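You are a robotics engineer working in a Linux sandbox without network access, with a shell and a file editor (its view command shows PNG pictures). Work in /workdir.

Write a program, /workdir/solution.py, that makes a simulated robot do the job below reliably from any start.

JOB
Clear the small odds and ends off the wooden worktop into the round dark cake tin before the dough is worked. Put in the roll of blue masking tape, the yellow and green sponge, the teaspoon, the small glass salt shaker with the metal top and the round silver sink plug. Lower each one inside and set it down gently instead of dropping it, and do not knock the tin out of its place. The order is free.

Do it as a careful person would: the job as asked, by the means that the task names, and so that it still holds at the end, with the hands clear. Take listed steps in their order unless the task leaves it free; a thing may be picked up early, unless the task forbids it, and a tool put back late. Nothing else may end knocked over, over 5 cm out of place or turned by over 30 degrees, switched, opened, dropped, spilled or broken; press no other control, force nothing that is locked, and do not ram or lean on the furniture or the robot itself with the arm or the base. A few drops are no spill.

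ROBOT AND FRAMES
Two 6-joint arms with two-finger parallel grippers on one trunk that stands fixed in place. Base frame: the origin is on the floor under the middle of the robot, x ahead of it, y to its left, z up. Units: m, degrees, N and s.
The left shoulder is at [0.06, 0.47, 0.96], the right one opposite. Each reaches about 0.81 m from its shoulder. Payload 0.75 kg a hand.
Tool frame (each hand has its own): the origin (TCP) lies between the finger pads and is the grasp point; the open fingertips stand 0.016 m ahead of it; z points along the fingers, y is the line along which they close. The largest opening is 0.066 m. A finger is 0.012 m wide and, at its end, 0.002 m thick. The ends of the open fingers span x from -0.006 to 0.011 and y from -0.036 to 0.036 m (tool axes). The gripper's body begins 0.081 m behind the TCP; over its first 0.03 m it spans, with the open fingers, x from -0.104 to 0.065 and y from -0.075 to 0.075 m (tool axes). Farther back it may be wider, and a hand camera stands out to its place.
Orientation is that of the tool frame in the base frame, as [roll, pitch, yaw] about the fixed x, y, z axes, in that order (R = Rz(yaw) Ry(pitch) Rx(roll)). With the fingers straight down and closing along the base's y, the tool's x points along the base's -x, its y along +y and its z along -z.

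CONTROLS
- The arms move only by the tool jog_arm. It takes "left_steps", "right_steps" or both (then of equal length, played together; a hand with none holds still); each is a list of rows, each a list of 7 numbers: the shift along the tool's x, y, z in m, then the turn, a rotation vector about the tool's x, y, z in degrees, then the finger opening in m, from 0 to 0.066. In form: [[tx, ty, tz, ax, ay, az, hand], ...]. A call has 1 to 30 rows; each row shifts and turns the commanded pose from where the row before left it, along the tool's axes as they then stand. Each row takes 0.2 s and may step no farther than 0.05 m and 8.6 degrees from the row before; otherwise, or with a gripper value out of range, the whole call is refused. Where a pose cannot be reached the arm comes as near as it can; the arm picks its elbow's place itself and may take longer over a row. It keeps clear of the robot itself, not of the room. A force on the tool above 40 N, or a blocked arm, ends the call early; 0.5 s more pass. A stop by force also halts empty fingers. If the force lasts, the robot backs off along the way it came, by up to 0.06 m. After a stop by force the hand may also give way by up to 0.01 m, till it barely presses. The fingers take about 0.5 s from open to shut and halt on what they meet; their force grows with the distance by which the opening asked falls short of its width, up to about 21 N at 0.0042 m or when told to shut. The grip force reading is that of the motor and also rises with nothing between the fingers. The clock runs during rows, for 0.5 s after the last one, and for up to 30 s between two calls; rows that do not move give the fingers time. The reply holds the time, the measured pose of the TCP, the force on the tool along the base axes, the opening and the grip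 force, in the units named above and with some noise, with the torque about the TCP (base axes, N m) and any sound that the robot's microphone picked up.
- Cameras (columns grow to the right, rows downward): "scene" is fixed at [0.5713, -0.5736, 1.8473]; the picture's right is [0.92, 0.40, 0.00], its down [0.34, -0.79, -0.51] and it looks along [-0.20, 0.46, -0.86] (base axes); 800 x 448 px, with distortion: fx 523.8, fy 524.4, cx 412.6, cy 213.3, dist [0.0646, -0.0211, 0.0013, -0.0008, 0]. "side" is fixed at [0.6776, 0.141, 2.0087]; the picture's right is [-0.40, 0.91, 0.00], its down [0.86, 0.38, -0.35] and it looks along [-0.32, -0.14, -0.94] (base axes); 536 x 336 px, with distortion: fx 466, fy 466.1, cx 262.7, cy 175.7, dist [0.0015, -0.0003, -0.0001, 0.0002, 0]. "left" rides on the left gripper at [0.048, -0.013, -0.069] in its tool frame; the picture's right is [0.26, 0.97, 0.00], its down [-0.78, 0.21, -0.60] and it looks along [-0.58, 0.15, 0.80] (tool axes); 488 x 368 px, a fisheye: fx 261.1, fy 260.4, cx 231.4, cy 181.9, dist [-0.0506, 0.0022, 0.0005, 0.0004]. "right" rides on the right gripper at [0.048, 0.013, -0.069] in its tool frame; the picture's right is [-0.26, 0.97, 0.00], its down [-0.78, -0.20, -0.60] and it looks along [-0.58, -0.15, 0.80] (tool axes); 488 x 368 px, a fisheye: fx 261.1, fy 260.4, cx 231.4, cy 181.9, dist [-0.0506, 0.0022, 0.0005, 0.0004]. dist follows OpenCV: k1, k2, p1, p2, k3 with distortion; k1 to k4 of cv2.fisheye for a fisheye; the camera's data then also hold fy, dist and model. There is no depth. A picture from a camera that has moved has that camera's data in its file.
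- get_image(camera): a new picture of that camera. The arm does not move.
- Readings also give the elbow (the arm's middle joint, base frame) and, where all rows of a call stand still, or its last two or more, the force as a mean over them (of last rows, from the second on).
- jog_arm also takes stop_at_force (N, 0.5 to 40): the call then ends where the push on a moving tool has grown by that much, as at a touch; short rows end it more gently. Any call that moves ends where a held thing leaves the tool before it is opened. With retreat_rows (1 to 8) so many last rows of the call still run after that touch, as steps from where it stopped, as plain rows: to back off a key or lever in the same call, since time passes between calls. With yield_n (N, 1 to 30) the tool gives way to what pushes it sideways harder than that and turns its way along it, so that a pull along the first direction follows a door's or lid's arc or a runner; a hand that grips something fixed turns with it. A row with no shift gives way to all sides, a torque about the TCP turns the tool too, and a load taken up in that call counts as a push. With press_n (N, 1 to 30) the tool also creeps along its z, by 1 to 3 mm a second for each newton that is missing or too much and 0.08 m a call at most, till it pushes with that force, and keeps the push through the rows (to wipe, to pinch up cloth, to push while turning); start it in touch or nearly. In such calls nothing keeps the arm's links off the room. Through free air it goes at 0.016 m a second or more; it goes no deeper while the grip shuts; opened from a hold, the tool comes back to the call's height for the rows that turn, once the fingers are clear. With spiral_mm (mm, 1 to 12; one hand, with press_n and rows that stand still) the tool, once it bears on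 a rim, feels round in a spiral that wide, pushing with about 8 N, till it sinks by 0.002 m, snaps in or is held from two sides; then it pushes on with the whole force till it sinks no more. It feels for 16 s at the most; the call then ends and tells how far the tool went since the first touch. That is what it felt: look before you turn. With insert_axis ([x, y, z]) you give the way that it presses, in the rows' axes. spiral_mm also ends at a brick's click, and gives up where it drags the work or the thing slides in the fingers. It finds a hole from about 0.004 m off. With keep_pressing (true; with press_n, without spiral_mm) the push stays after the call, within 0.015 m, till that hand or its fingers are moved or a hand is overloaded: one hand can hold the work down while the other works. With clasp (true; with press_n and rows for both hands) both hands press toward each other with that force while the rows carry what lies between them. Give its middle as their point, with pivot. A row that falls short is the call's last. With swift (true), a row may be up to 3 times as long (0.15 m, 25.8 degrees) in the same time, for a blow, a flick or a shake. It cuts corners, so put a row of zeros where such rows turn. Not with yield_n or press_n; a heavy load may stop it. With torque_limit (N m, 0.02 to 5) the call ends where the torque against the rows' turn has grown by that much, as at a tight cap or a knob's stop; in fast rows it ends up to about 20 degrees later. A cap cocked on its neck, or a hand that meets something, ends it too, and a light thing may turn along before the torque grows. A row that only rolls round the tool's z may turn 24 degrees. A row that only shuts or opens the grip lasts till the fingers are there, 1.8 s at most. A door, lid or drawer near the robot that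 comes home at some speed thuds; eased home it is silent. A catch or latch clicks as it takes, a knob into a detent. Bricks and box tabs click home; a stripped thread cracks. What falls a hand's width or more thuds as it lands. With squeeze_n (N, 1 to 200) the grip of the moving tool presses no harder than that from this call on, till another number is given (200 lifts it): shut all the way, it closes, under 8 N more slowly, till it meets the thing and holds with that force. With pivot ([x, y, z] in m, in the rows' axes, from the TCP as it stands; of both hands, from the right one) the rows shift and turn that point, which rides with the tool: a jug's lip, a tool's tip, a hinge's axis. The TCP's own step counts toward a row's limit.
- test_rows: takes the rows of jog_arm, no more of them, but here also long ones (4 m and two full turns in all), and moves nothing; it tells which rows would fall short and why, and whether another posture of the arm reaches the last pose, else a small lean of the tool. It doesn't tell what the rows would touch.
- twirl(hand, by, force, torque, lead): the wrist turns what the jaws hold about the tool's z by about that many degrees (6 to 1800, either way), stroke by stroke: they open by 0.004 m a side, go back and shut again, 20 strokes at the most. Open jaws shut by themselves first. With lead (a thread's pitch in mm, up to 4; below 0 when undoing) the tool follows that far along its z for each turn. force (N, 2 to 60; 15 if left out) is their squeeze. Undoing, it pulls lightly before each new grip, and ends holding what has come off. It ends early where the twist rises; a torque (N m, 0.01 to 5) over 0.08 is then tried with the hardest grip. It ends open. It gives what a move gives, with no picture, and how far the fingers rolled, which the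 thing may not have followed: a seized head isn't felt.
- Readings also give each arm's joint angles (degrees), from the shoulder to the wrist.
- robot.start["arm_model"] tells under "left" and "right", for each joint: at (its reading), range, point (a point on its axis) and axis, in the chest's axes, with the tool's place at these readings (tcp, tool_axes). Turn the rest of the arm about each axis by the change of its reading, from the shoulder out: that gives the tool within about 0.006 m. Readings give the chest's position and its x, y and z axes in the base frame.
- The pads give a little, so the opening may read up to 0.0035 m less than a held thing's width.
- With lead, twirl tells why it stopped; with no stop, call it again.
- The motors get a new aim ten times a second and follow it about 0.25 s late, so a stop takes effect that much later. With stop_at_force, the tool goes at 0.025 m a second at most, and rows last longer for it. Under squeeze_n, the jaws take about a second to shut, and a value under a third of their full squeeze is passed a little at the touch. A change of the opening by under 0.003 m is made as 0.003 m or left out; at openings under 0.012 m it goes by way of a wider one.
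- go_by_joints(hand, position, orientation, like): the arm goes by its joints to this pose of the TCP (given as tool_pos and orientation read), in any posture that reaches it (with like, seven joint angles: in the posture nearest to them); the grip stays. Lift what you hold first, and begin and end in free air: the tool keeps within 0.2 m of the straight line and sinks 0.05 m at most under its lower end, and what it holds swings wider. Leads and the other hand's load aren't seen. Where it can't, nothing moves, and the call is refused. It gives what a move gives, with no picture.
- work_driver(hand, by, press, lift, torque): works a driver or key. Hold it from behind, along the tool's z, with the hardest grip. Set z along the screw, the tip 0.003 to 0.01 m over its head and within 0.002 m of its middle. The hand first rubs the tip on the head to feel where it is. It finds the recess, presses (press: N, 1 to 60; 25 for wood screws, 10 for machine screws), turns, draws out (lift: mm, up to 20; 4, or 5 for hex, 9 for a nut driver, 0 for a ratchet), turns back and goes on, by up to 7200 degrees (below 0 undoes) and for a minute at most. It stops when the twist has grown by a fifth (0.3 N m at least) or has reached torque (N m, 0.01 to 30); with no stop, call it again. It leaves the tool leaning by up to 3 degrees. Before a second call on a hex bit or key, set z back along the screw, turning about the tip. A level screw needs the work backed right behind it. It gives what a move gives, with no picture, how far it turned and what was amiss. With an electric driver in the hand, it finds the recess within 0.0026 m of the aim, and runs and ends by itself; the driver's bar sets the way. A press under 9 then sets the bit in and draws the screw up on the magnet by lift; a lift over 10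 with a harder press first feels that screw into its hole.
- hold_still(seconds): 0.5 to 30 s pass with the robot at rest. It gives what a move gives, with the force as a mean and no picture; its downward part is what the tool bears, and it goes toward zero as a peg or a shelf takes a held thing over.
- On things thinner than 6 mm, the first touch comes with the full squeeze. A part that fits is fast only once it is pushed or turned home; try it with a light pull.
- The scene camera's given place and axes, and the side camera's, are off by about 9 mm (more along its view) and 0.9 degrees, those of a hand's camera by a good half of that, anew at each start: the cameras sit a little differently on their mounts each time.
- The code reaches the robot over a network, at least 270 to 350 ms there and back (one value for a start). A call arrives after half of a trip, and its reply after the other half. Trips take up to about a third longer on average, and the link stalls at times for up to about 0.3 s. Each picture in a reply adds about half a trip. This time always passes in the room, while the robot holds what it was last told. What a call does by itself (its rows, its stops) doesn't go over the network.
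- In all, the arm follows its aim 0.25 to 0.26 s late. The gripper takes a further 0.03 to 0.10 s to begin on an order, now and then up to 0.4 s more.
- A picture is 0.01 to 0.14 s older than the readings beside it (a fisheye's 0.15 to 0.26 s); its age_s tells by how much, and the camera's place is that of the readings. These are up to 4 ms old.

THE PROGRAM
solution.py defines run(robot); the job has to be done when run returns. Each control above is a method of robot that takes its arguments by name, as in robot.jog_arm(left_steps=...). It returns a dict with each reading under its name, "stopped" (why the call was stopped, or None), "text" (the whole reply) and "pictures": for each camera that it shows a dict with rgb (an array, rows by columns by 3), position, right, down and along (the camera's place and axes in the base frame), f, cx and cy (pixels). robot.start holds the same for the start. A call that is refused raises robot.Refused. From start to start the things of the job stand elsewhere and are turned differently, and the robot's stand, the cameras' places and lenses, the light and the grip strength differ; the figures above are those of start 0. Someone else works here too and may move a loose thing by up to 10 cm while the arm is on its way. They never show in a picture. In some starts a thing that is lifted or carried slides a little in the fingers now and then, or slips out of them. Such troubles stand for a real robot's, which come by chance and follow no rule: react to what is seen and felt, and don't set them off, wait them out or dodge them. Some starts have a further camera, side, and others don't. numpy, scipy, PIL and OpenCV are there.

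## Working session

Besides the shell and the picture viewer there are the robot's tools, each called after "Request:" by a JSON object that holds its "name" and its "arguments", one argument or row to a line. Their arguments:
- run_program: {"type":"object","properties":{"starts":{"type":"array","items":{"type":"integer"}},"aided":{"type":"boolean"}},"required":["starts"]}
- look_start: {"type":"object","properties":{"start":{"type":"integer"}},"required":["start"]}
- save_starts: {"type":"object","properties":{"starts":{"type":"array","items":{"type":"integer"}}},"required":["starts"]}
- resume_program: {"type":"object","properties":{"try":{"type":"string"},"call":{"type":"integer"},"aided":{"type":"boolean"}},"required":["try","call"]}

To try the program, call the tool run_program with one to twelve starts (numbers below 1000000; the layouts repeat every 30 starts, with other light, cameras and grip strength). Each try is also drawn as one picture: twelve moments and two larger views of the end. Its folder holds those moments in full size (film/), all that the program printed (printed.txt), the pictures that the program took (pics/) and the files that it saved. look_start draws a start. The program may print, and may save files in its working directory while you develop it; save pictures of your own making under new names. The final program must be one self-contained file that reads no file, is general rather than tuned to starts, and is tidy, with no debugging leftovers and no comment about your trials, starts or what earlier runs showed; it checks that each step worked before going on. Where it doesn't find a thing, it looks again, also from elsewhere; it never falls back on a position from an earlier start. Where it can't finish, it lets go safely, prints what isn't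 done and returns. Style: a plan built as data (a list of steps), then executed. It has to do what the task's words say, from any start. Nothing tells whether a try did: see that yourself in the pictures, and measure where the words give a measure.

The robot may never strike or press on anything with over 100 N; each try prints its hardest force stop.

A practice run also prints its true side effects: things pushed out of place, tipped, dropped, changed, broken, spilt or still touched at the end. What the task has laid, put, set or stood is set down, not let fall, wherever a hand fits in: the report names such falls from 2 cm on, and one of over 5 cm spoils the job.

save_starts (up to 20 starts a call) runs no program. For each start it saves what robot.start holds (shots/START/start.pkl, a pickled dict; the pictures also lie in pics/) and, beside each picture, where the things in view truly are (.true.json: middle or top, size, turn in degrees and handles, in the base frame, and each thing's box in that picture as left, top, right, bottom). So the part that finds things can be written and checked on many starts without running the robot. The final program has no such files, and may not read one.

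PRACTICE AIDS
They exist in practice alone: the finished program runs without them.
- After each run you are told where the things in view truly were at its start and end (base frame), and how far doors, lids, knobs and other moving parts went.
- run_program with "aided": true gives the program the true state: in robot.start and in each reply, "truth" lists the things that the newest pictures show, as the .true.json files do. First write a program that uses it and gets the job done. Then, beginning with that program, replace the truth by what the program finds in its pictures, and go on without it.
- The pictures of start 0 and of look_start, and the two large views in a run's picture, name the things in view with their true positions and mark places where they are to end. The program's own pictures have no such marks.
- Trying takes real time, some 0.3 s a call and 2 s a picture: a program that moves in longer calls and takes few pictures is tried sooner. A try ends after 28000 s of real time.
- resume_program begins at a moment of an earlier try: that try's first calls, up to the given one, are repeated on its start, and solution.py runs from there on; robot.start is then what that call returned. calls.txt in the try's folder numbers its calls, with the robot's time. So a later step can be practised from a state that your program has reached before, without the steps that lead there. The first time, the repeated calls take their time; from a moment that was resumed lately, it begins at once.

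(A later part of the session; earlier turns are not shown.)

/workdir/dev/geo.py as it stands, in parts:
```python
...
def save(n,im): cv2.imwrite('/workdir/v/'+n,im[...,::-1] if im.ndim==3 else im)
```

View /workdir/runs/025_start118/film.png

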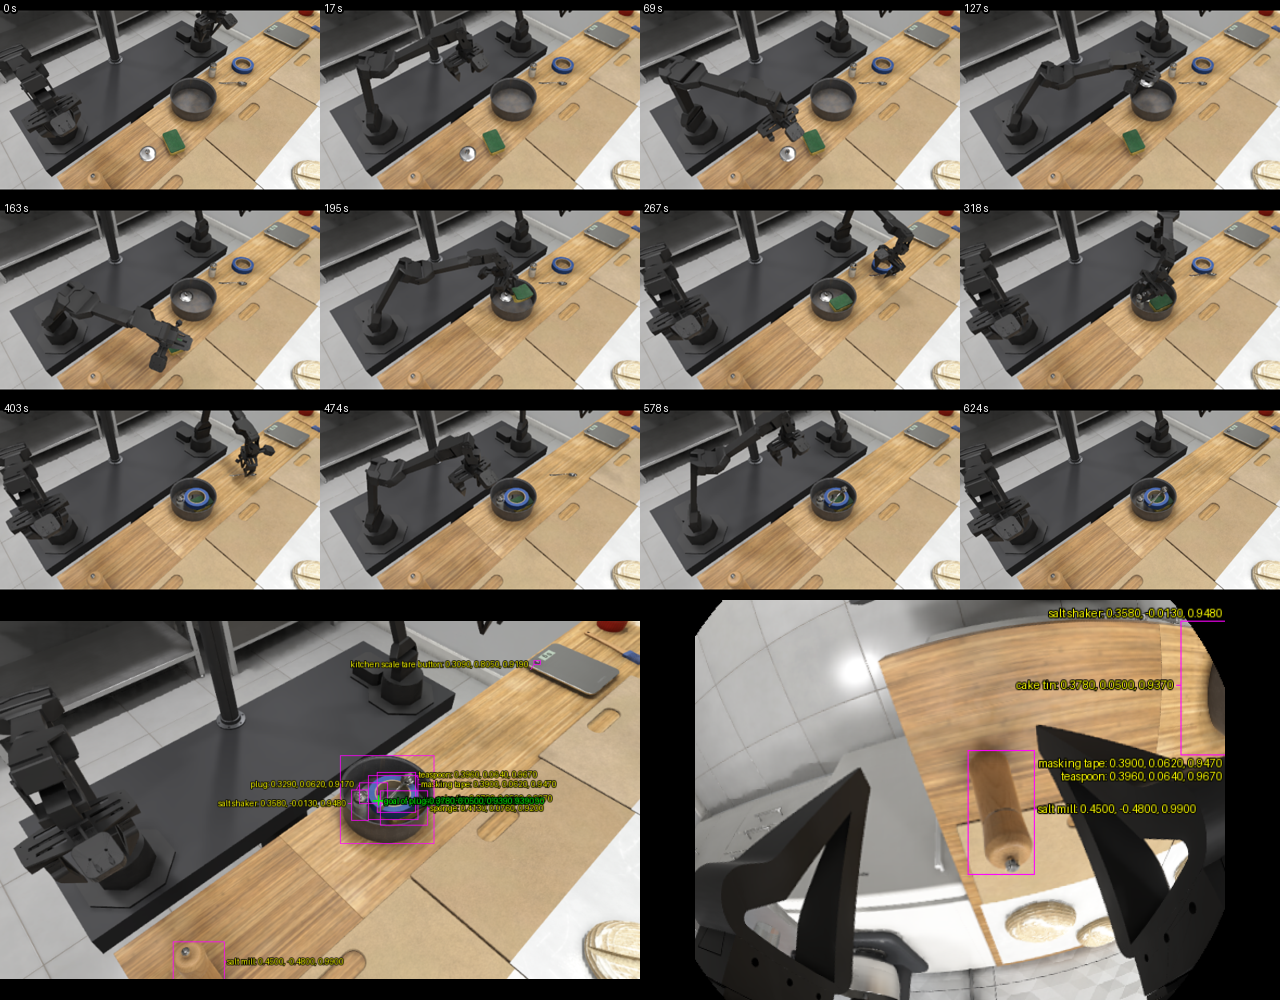

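```bash
cd /workdir; ls runs/025_start118 runs/025_start118/film; wc -l runs/025_start118/calls.txt; head -c 1500 runs/025_start118/calls.txt; echo; grep -n -i -E "force|stop|thud" runs/025_start120/calls.txt | cut -c1-220 | head -40
```

```text
runs/025_start118:
calls.txt
film
film.png
pics
printed.txt
solution.py

runs/025_start118/film:
00_0s.png
01_17s.png
02_69s.png
03_127s.png
04_163s.png
05_195s.png
06_267s.png
07_318s.png
08_403s.png
09_474s.png
10_578s.png
11_624s.png
222 runs/025_start118/calls.txt
1 1.9 s jog_arm
2 2.3 s get_image
3 5.0 s jog_arm
4 5.4 s get_image
5 8.1 s jog_arm
6 8.5 s get_image
7 11.4 s jog_arm
8 11.8 s get_image
9 16.3 s jog_arm
10 16.6 s get_image
11 19.4 s jog_arm
12 19.8 s get_image
13 22.4 s jog_arm
14 22.8 s get_image
15 25.5 s jog_arm
16 25.9 s get_image
17 26.5 s get_image
18 27.0 s get_image
19 60.8 s jog_arm
20 61.1 s get_image
21 65.1 s jog_arm
22 68.8 s jog_arm
23 69.2 s get_image
24 73.2 s jog_arm
25 109.7 s jog_arm
26 110.0 s get_image
27 112.5 s jog_arm
28 112.8 s get_image
29 114.4 s jog_arm
30 116.5 s jog_arm
31 118.3 s jog_arm
32 119.7 s jog_arm
33 121.6 s jog_arm
34 127.2 s jog_arm
35 127.6 s get_image
36 129.2 s jog_arm
37 129.6 s get_image
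38 132.3 s jog_arm
39 134.7 s jog_arm
40 136.5 s jog_arm
41 137.8 s jog_arm
42 139.0 s jog_arm
43 140.3 s jog_arm
44 142.8 s jog_arm
45 146.4 s jog_arm
46 147.9 s jog_arm
47 150.6 s jog_arm
48 162.8 s jog_arm
49 163.2 s get_image
50 165.8 s jog_arm
51 166.1 s get_image
52 167.6 s jog_arm
53 167.9 s get_image
54 170.8 s jog_arm
55 172.4 s jog_arm
56 175.3 s jog_arm
57 177.1 s jog_arm
58 184.0 s jog_arm
59 190.9 s jog_arm
60 193.3 s jog_arm
61 193.6 s get_image
62 195.4 s jog_arm
63 195.7 s get_image
64 198.3 s jog_arm
65 200.8 s jog_arm
66 202.6 s jog_arm
67 203.9 s jog_arm
68 205.1 s jog_arm
69 206.4 s jog_arm
70 214.7 s jog_arm
71 218.3 s jog_arm
72 223.1 s jog_arm
73 225.8 s jog_arm
74 226.1 s get_image
75 241.2 s jog_arm
76 244.2 s jog_arm
77 248.1 s jog_arm
78 248.4 s get_image
79 251.1 s 
```

View /workdir/runs/025_start120/film.png

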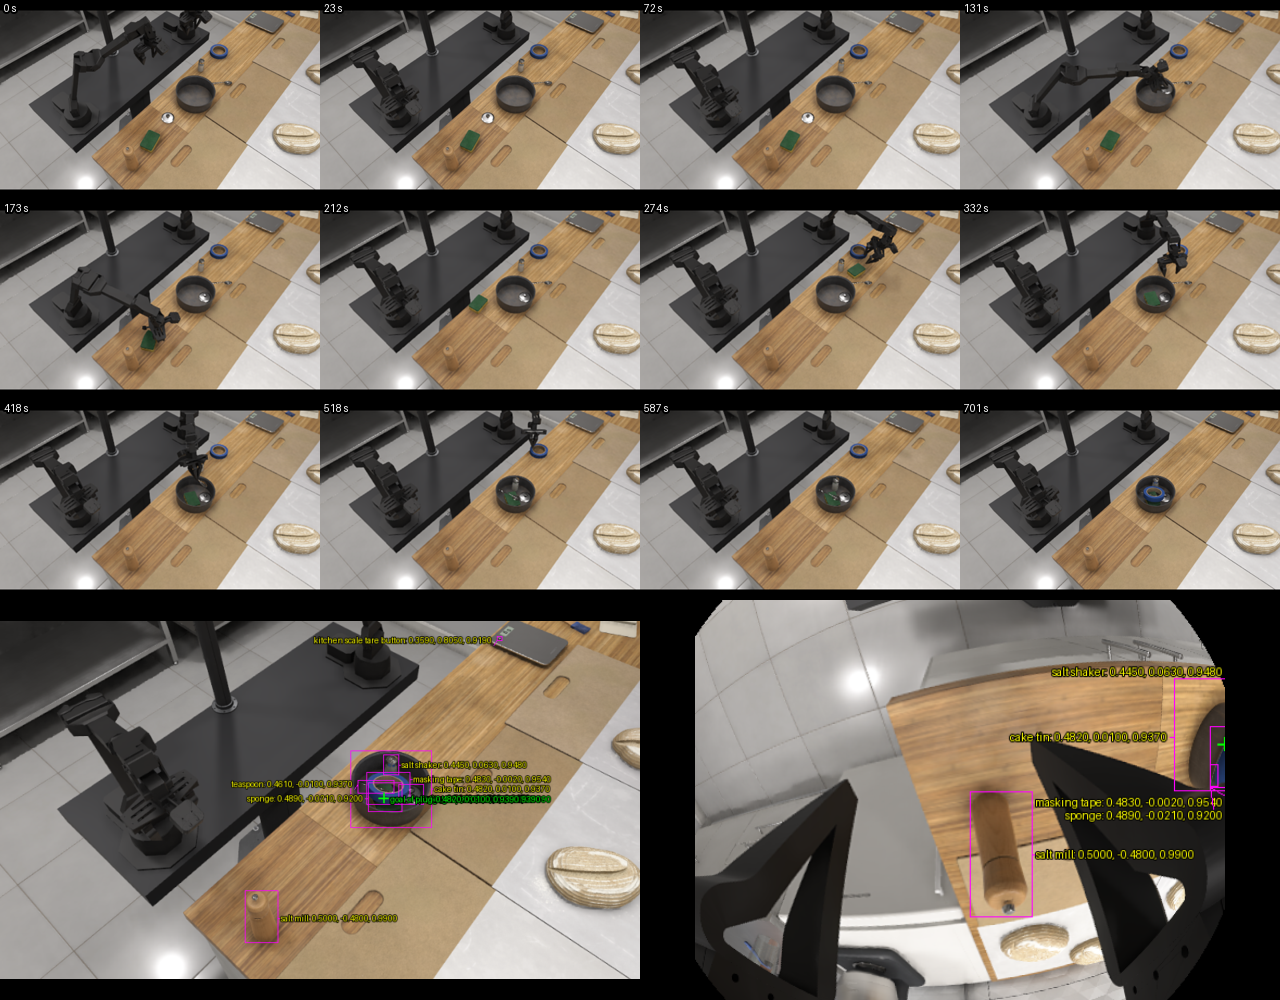

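```bash
cd /workdir; cat src/f_job.py
```

```text
# ---------------------------------------------------------------- the job

LOOKOUT_ROWS = ((0.29, (0.14, 0.26, 0.38, 0.5)), (0.36, (0.17, 0.31, 0.44, 0.56)), (0.23, (0.08, 0.22, 0.37, 0.53)))
LOOKOUT_Z = 1.16
PARKED = (0.29, 0.5)
GOOD_SHARE = 0.22
MOST_ROUNDS = 14


def support_of(sightings):
    return sum(sighting.share ** 2 for sighting in sightings.values())


class Job:
    """Looks at the worktop, plans, and carries out the steps."""

    def __init__(self, robot):
        self.robot = robot
        self.hands = {side: Hand(robot, side) for side in SHOULDERS}
        self.scene = Scene()
        self.poses, self.packed = self.scene.poses, self.scene.packed
        self.sweeps = 0
        self.carried = None
        self.lost = {}

    # -- looking

    def go_to_lookout(self, hand, x, outward):
        position = np.array([x, np.copysign(outward, SHOULDERS[hand.side][1]), LOOKOUT_Z])
        if np.linalg.norm(hand.position - position) > 0.02:
            hand.travel(position, attitude(), self.scene.solids(), 0.02)

    def sweep(self):
        """Views of the worktop from all cameras, each time from another row of places."""
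        x, row = LOOKOUT_ROWS[self.sweeps % len(LOOKOUT_ROWS)]
        self.sweeps += 1
        views = []
        for hand in sorted(self.hands.values(), key=lambda hand: abs(hand.position[1])):
            for outward in row:
                self.go_to_lookout(hand, x, outward)
                views.append(hand.look())
        return views + [View(self.robot.get_image(camera=camera)["pictures"][camera])
                        for camera in self.robot.start["pictures"] if camera not in self.hands]

    def survey(self):
        """Note what lies on the worktop, and look from further places as long as something is missing."""
        views = []
        for _ in LOOKOUT_ROWS:
            views += self.sweep()
            best_views = self.interpret(views)
            for name in set(GRIPS) - set(best_views) - self.packed:
                self.poses.pop(name, None)
            if not self.scene.missing():
                break
        if TIN not in self.poses:
            raise Setback("the tin is not to be seen")
        if [hand for hand in self.hands.values() if not hand.aligned and self.align(hand, best_views)]:
            self.interpret(views)
        for name, pose in self.lost.items():
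            if name in self.scene.missing() and apart(pose, self.poses[TIN]) < TIN_INSIDE + 0.02:
                print(f"The {name} slipped over the tin and is not on the worktop, so it is taken to lie inside.")
                self.poses[name] = pose
                self.packed.add(name)
        self.lost.clear()

    def agreeing(self, views, name):
        """The sightings of a thing at the place for which there is most support, by the number of their view."""
        found = {index: sighting for index, view in enumerate(views) if (sighting := self.spot(view, name))}
        groups = [{index: other for index, other in found.items() if apart(other.pose, sighting.pose) < 0.045}
                  for sighting in found.values()]
        return max(groups, key=support_of, default={})

    def interpret(self, views):
        """Note each thing outside the tin where most sightings agree. Returns the view that shows each one best."""
        views, best_views = list(views), {}
        for rivals in ((TIN,), (MILL,), (TAPE,), (SPONGE,), (PLUG,), (SPOON,), (SHAKER, TOPPLED)):
            name, group = max(((name, self.agreeing(views, name)) for name in rivals), key=lambda r: support_of(r[1]))
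            if support_of(group) < SHAPES[name].least_support:
                continue
            weights = {index: sighting.share ** 4 for index, sighting in group.items()}
            middle = np.average([group[index].pose[:2] for index in weights], axis=0, weights=list(weights.values()))
            best = max(weights, key=weights.get)
            self.scene.note(name, np.r_[middle, TABLE, group[best].pose[3]])
            self.packed.difference_update(rivals)
            best_views[name] = views[best]
            for index, view in enumerate(views):
                if index in group:
                    views[index] = view.without(placed(SHAPES[name].skin, group[index].pose), group[index].tilt)
                elif name == TIN and (not view.side or apart(view.origin, middle) < 0.4):
                    views[index] = view.without(placed(SHAPES[TIN].skin, self.poses[TIN]), self.tilt_of(view))
        return best_views

    def tilt_of(self, view):
        return self.hands[view.side].tilt if view.side else np.zeros(3)

    def spot(self, view, name):
        """A sighting of a thing anywhere on the worktop, but not in the tin. A fixed camera's counts for less."""
        region = (WORKSPACE[0], around(view.origin, 0.25)[1]) if view.side else WORKSPACE
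        sighting = find(view, name, region, self.tilt_of(view), 0.01 if view.side else 0.0)
        if sighting and name != TIN and TIN in self.poses and apart(sighting.pose, self.poses[TIN]) < TIN_INSIDE:
            return None
        if sighting and not view.side:
            sighting.share *= 0.55
        return sighting

    def align(self, hand, best_views):
        """Learn how a hand is tilted, from a far and a near view of one thing. False if none will do."""
        for name in (SHAKER, PLUG, TAPE, SPONGE):
            if name in best_views and best_views[name].side == hand.side:
                position = np.r_[self.poses[name][:2] - [0.02, 0], TABLE + 0.135]
                if joint_room(joints_for(hand.side, position, attitude())) > 0:
                    hand.travel(*self.hover(hand, position, attitude(), 0), self.scene.solids(), 0.025)
                    views = [best_views[name], hand.look()]
                    hand.aligned = self.sight(hand, name, views[1]) and self.refine(hand, name, views)
                    self.go_to_lookout(hand, *PARKED)
                    if hand.aligned:
                        break
        return hand.aligned

    def sight(self, hand, name, view, least_share=0.0):
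        """Find a thing anew near where it was. False unless the view shows that much of its outline."""
        known = self.poses[name]
        for other in {PLUG, SPOON} & set(self.poses) - self.packed if name in (SHAKER, TOPPLED) else ():
            view = view.without(placed(SHAPES[other].skin, self.poses[other]), hand.tilt)
        sighting = find(view, name, around(known, 0.13), hand.tilt, 0.02, guess=known)
        if sighting is None or sighting.share < least_share:
            return False
        if SHAPES[name].period:
            sighting.pose[3] -= SHAPES[name].period * np.round((sighting.pose[3] - known[3]) / SHAPES[name].period)
        self.scene.note(name, sighting.pose)
        hand.tilt = sighting.tilt
        return True

    def refine(self, hand, name, views):
        """Fit a thing and the hand's tilt to all the views of it; False if they do not agree."""
        shape = SHAPES[name]
        prior = np.r_[self.poses[name][:2], TABLE, self.poses[name][3], hand.tilt]
        spread = np.array([0.015, 0.015, 0.004, 0.15 * bool(shape.period), 0.04, 0.04, 0.01])
        sighting = fit(views, shape, prior, spread, WIDE_REACHES, np.r_[self.poses[name], hand.tilt])
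        if sighting.quality < shape.least_quality:
            return False
        self.scene.note(name, sighting.pose)
        hand.tilt = sighting.tilt
        return True

    def check_neighbours(self, view, hand, name):
        """Correct the places of the tall things that show well in a view of a thing."""
        view = view.without(placed(SHAPES[name].skin, self.poses[name]), hand.tilt)
        for other in {TIN, MILL, SHAKER} & set(self.poses) - self.packed - {name}:
            if apart(self.poses[other], self.poses[name]) < 0.3:
                sighting = find(view, other, around(self.poses[other], 0.11), hand.tilt, 0.0)
                if sighting and sighting.share > (0.25 if apart(sighting.pose, self.poses[other]) < 0.03 else 0.55):
                    self.scene.note(other, sighting.pose)

    # -- picking up

    def grasp_of(self, step):
        """The thing's pose as it is now known, turned as the step takes it, and the hand's pose for that."""
        pose = self.poses[step.name].copy()
        period = SHAPES[step.name].period
        pose[3] = pose[3] + period * np.round((step.source[3] - pose[3]) / period) if period else step.source[3]
        return pose, *grasp_pose(step.name, pose, step.hold, step.lean)

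    def room_to_pick(self, step):
        poses, solids = self.grasp_of(step)[0][None], self.scene.solids(step.name)
        return grasp_room(step.side, step.name, poses, step.hold, step.lean, solids, True)[0][0]

    def hover(self, hand, position, rotation, height):
        """The pose on the way in at a height over a grasp, raised until it keeps well clear."""
        position = position + height * way_in(rotation)
        while hand.room(position, rotation, self.scene.solids()) < 0.03:
            position = position + 0.01 * UP
        return position, rotation

    def close_in(self, step):
        """Bring the open hand just over the thing, looking as it goes. False if the step no longer suits."""
        name, hand = step.name, self.hands[step.side]
        near = SHAPES[name].height - step.hold[2] + GRIPS[name].depth + 0.012
        least_room = np.clip(self.room_to_pick(step) - 0.003, 0.002, 0.009)
        hand.travel(*self.hover(hand, *self.grasp_of(step)[1:], near + 0.06), self.scene.solids(), 0.025)
        views = [hand.look()]
        if not self.sight(hand, name, views[0]):
            raise Setback(f"the {name} is not where it was")
        for _ in range(5):
            self.check_neighbours(views[0], hand, name)
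            if self.room_to_pick(step) < least_room or apart(self.poses[name], step.source) > 0.06:
                return False
            _, position, rotation = self.grasp_of(step)
            height, line, solids = hand.position[2] - position[2], way_in(rotation), self.scene.solids()
            goal = position + max(near, height - 0.07) * line
            if len(views) > 1 and np.linalg.norm(goal - hand.position) < 0.006:
                return True
            if apart(goal, hand.position) > 0.02 + (height - near) * np.hypot(*line[:2]):
                hand.travel(goal, rotation, solids, min(0.015, hand.room(goal, rotation, solids)))
            else:
                hand.move(goal, rotation)
            views.append(hand.look())
            if not self.refine(hand, name, views):
                return False
        return False

    def pick_up(self, step):
        """Close the fingers on the thing, check their opening, and lift it."""
        name, hand = step.name, self.hands[step.side]
        grip = GRIPS[name]
        pose, position, rotation = self.grasp_of(step)
        if grip.opening < WIDE_OPEN:
            hand.set_opening(grip.opening)
        hand.move(position, rotation, speed=0.006, tolerance=0.012)
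        for _ in range(2):
            # Going back up would turn the shoulder's friction round, which is less exact than staying low.
            goal = np.r_[position[:2], min(position[2], hand.position[2])]
            if np.linalg.norm(hand.position - goal) > 0.003:
                hand.move(goal, rotation, tolerance=0.008)
                hand.set_opening(grip.opening)
        hand.set_opening(min(grip.widths[1], grip.opening), 0.007)
        hand.set_opening(0, squeeze_n=grip.squeeze)
        if not grip.widths[0] < hand.width < grip.widths[1]:
            raise Setback(f"the fingers shut to {hand.width * 1000:.1f} mm, not on the {name}")
        skin = placed(SHAPES[name].skin, pose) - position
        hanging = skin - grip.sag * np.linalg.norm(skin[:, :2], axis=1, keepdims=True) * UP
        hand.load, hand.least_width = np.vstack([skin, hanging]) @ rotation, grip.widths[0]
        self.carried = step, pose
        hand.move(hand.position + 0.03 * UP, speed=0.01)

    # -- setting down

    def set_down(self, hand, name, position, rotation, soft, above, below=0.0):
        """Lower the load until it rests, let go, and rise clear. Soft things give way before they are felt.

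        If it finds no rest within so much above and below the expected height, it is lifted again: False.
        """
        start = hand.position
        touched = hand.lower(position, rotation, (0.004 if soft else 0.014) + below)
        if hand.position[2] - position[2] > above or not (touched or soft):
            hand.move(start, speed=0.006, tolerance=0.05)
            return False
        hand.load = self.carried = None
        rest = hand.position
        for wider in (0, 0.012, 0.024):
            hand.set_opening(min(GRIPS[name].release + wider, WIDE_OPEN), 0.004)
            hand.move(np.r_[hand.position[:2], start[2] + 0.01], speed=0.01, tolerance=0.05)
            if hand.is_empty():
                return True
            print(f"The {name} has come up with the hand, and is lowered again.")
            hand.lower(rest, rotation, 0.0)
        raise Setback(f"the {name} clings to the {hand.side} hand")

    def put_on_worktop(self, step, goal):
        name, hand = step.name, self.hands[step.side]
        position, rotation = grasp_pose(name, goal, step.hold, step.lean)
        over = position + (SHAPES[name].height - step.hold[2] + 0.035) * UP
        hand.travel(over, rotation, self.scene.solids(name), 0.02)
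        if not self.set_down(hand, name, position, rotation, name == SPONGE, above=0.025):
            raise Setback(f"the {name} did not come to rest on the worktop")
        self.scene.note(name, goal)

    def aim_into_tin(self, step):
        """The pose for the held thing in the tin as it now stands, and the hand's pose for that."""
        goals = look_alikes(step.name, step.goal + np.r_[(self.poses[TIN] - step.tin)[:3], 0])
        solids = tall(self.scene.solids(step.name))
        rooms = grasp_room(step.side, step.name, goals, step.hold, step.lean, solids, False)[0]
        best = np.argmin(risk(rooms) + 0.05 * (1 - np.cos(goals[:, 3] - step.goal[3])))
        if rooms[best] < 0.001:
            raise Setback(f"no room to lower the {step.name} into the tin")
        return goals[best], *grasp_pose(step.name, goals[best], step.hold, step.lean)

    def sight_tin(self, hand, name):
        """Find the tin from over it, or else from places beside that where more of its rim is in sight."""
        views, (over, rotation) = [hand.look()], hand.pose
        if self.sight(hand, TIN, views[0], GOOD_SHARE):
            return
        shifts = np.vstack([circle(0.05, 0, 12), circle(0.085, 0, 12)])
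        rim = placed(SHAPES[TIN].outlines[0].loops[1], self.poses[TIN])
        in_sight = np.isfinite(views[0].sample("dark", views[0].project(rim - shifts[:, None], hand.tilt))).mean(1)
        beyond = np.minimum(joint_room(joints_for(hand.side, over + shifts, rotation)), 0)
        for shift in shifts[np.argsort(np.linalg.norm(shifts, axis=1) - in_sight - 10 * beyond)[:3]]:
            hand.travel(over + shift, rotation, self.scene.solids(name), 0.02)
            views.append(hand.look())
            if self.sight(hand, TIN, views[-1], GOOD_SHARE):
                return
        if not any(self.sight(hand, TIN, view) for view in views):
            raise Setback("the tin is not where it was")

    def put_in_tin(self, step):
        """Bring the held thing over its place, correcting by the tin's rim, and set it down."""
        name, hand = step.name, self.hands[step.side]
        top = max(self.poses[inside][2] + SHAPES[inside].height for inside in (TIN, *self.packed))
        for looks, height in enumerate((0.03, 0.012, 0.012, 0.012, 0.012)):
            goal, position, rotation = self.aim_into_tin(step)
            over = position + (top + height - goal[2]) * UP
            if looks > 1 and np.linalg.norm(over - hand.position) < 0.01:
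                break
            if looks and apart(over, hand.position) < 0.03:
                hand.move(over, rotation)
            else:
                hand.travel(over, rotation, self.scene.solids(name), 0.02)
            if looks:
                self.sight(hand, TIN, hand.look(), GOOD_SHARE)
            else:
                self.sight_tin(hand, name)
        support = SUPPORTS[name]
        above = 0.03 if self.scene.blocked[name] and name != SHAKER else 0.015
        below = 0.0 if support in {TIN, *self.packed} else SHAPES[support].height
        if not self.set_down(hand, name, position, rotation, SPONGE in (name, support), above, below):
            self.scene.blocked[name].append((goal - self.poses[TIN])[:2])
            raise Setback(f"the {name} did not come to rest at its place in the tin")
        self.poses[name] = goal
        self.packed.add(name)
        if name == SPONGE:
            self.measure(hand, name)

    def measure(self, hand, name):
        """Note where a thing just put in has come to lie."""
        pose = self.poses[name]
        if sighting := find(hand.look(), name, around(pose, 0.03), hand.tilt, 0.0, pose[2], pose):
            self.scene.note(name, sighting.pose)

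    def let_go(self):
        """Put back what is carried, or at least lower it until it rests, and bring the hands up open."""
        if self.carried:
            step, pose = self.carried
            hand = self.hands[step.side]
            if hand.load is not None:
                with reported():
                    self.put_on_worktop(step, pose)
            if hand.load is not None:
                with reported():
                    hand.lower(np.r_[hand.position[:2], TABLE + step.hold[2]], hand.pose[1], 0.01)
            elif self.carried:
                self.lost[step.name] = np.r_[hand.position[:2], TABLE + TIN_FLOOR, pose[3]]
            self.carried = None
        for hand in self.hands.values():
            with reported():
                hand.withdraw()

    # -- the steps

    def execute(self, step):
        print(f"{step.name}: {step.side} hand, {'to a handier place' if step.tin is None else 'into the tin'}")
        self.scene.tried[step.name].append(step)
        self.go_to_lookout(self.hands["left" if step.side == "right" else "right"], *PARKED)
        if self.close_in(step):
            self.pick_up(step)
            if step.stand_up:
                upright = Step(SHAKER, *stood_up(step.side, step.hold, step.lean), step.source, step.goal)
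                self.put_on_worktop(upright, step.goal)
            elif step.tin is None:
                self.put_on_worktop(step, step.goal)
            else:
                self.put_in_tin(step)

    def run(self):
        """Look, plan and act, until a look shows nothing more to do. After each step the rest is planned anew."""
        for _ in range(MOST_ROUNDS):
            with reported():
                self.survey()
                self.scene.outline_worktop()
                plan = make_plan(self.scene)
                if not plan:
                    break
                while plan:
                    self.execute(plan[0])
                    plan = make_plan(self.scene)
            self.let_go()
        for hand in self.hands.values():
            with reported():
                self.go_to_lookout(hand, *PARKED)
        left = [name for name in ORDER if name not in self.packed]
        print("Not done: " + ", ".join(left) if left else "All five things are in the tin.")


def run(robot):
    Job(robot).run()
```

```bash
cd /workdir; sed -n 74,125p runs/025_start118/calls.txt | tr '\n' ';'; echo; ls runs/025_start118/pics | grep png | tr '\n' ' '
```

```text
74 226.1 s get_image;75 241.2 s jog_arm;76 244.2 s jog_arm;77 248.1 s jog_arm;78 248.4 s get_image;79 251.1 s jog_arm;80 251.5 s get_image;81 267.1 s jog_arm;82 270.1 s jog_arm;83 270.4 s get_image;84 285.8 s jog_arm;85 291.3 s jog_arm;86 291.6 s get_image;87 294.1 s jog_arm;88 294.4 s get_image;89 296.1 s jog_arm;90 298.9 s jog_arm;91 300.7 s jog_arm;92 302.2 s jog_arm;93 304.0 s jog_arm;94 308.9 s jog_arm;95 309.2 s get_image;96 310.9 s jog_arm;97 311.2 s get_image;98 313.9 s jog_arm;99 316.4 s jog_arm;100 318.4 s jog_arm;101 319.6 s jog_arm;102 320.9 s jog_arm;103 322.8 s jog_arm;104 326.4 s jog_arm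;105 327.9 s jog_arm;106 330.2 s jog_arm;107 342.3 s jog_arm;108 342.6 s get_image;109 345.0 s jog_arm;110 345.3 s get_image;111 347.0 s jog_arm;112 349.4 s jog_arm;113 351.3 s jog_arm;114 352.7 s jog_arm;115 354.5 s jog_arm;116 360.0 s jog_arm;117 360.3 s get_image;118 362.8 s jog_arm;119 363.1 s get_image;120 365.4 s jog_arm;121 365.7 s get_image;122 368.1 s jog_arm;123 368.4 s get_image;124 371.0 s jog_arm;125 371.3 s get_image;
000_left.png 000_right.png 000_scene.png 000_side.png 002_left.png 005_left.png 007_left.png 010_left.png 012_right.png 015_right.png 018_right.png 020_right.png 021_scene.png 022_side.png 025_left.png 029_right.png 033_right.png 035_right.png 044_right.png 046_right.png 062_right.png 064_right.png 066_right.png 076_right.png 079_right.png 092_right.png 097_left.png 099_left.png 103_left.png 107_left.png 109_left.png 117_left.png 119_left.png 132_left.png 134_left.png 141_left.png 144_left.png 146_left.png 148_left.png 150_left.png 161_left.png 164_left.png 171_left.png 173_left.png 194_left.png 196_left.png 198_left.png 200_left.png 203_right.png 205_right.png 207_right.png 209_right.png 210_scene.png 211_side.png 215_left.png 217_left.png 224_left.png 226_left.png 236_left.png 238_left.png 240_left.png 242_left.png 245_right.png 247_right.png 249_right.png 251_right.png 252_scene.png 253_side.png 
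```

```bash
cd /workdir/runs/025_start118; python3 -c "
from PIL import Image, ImageDraw
names=['007_left','097_left','099_left','103_left','107_left','132_left','161_left','164_left','171_left','198_left','215_left','217_left']
W,H=488,368
im=Image.new('RGB',(W*4,H*3))
for i,n in enumerate(names):
    p=Image.open(f'pics/{n}.png').convert('RGB'); ImageDraw.Draw(p).text((5,5),n,fill='red'); im.paste(p,(i%4*W,i//4*H))
im.save('/tmp/m118.png')
"
```

```text
(no output)
```

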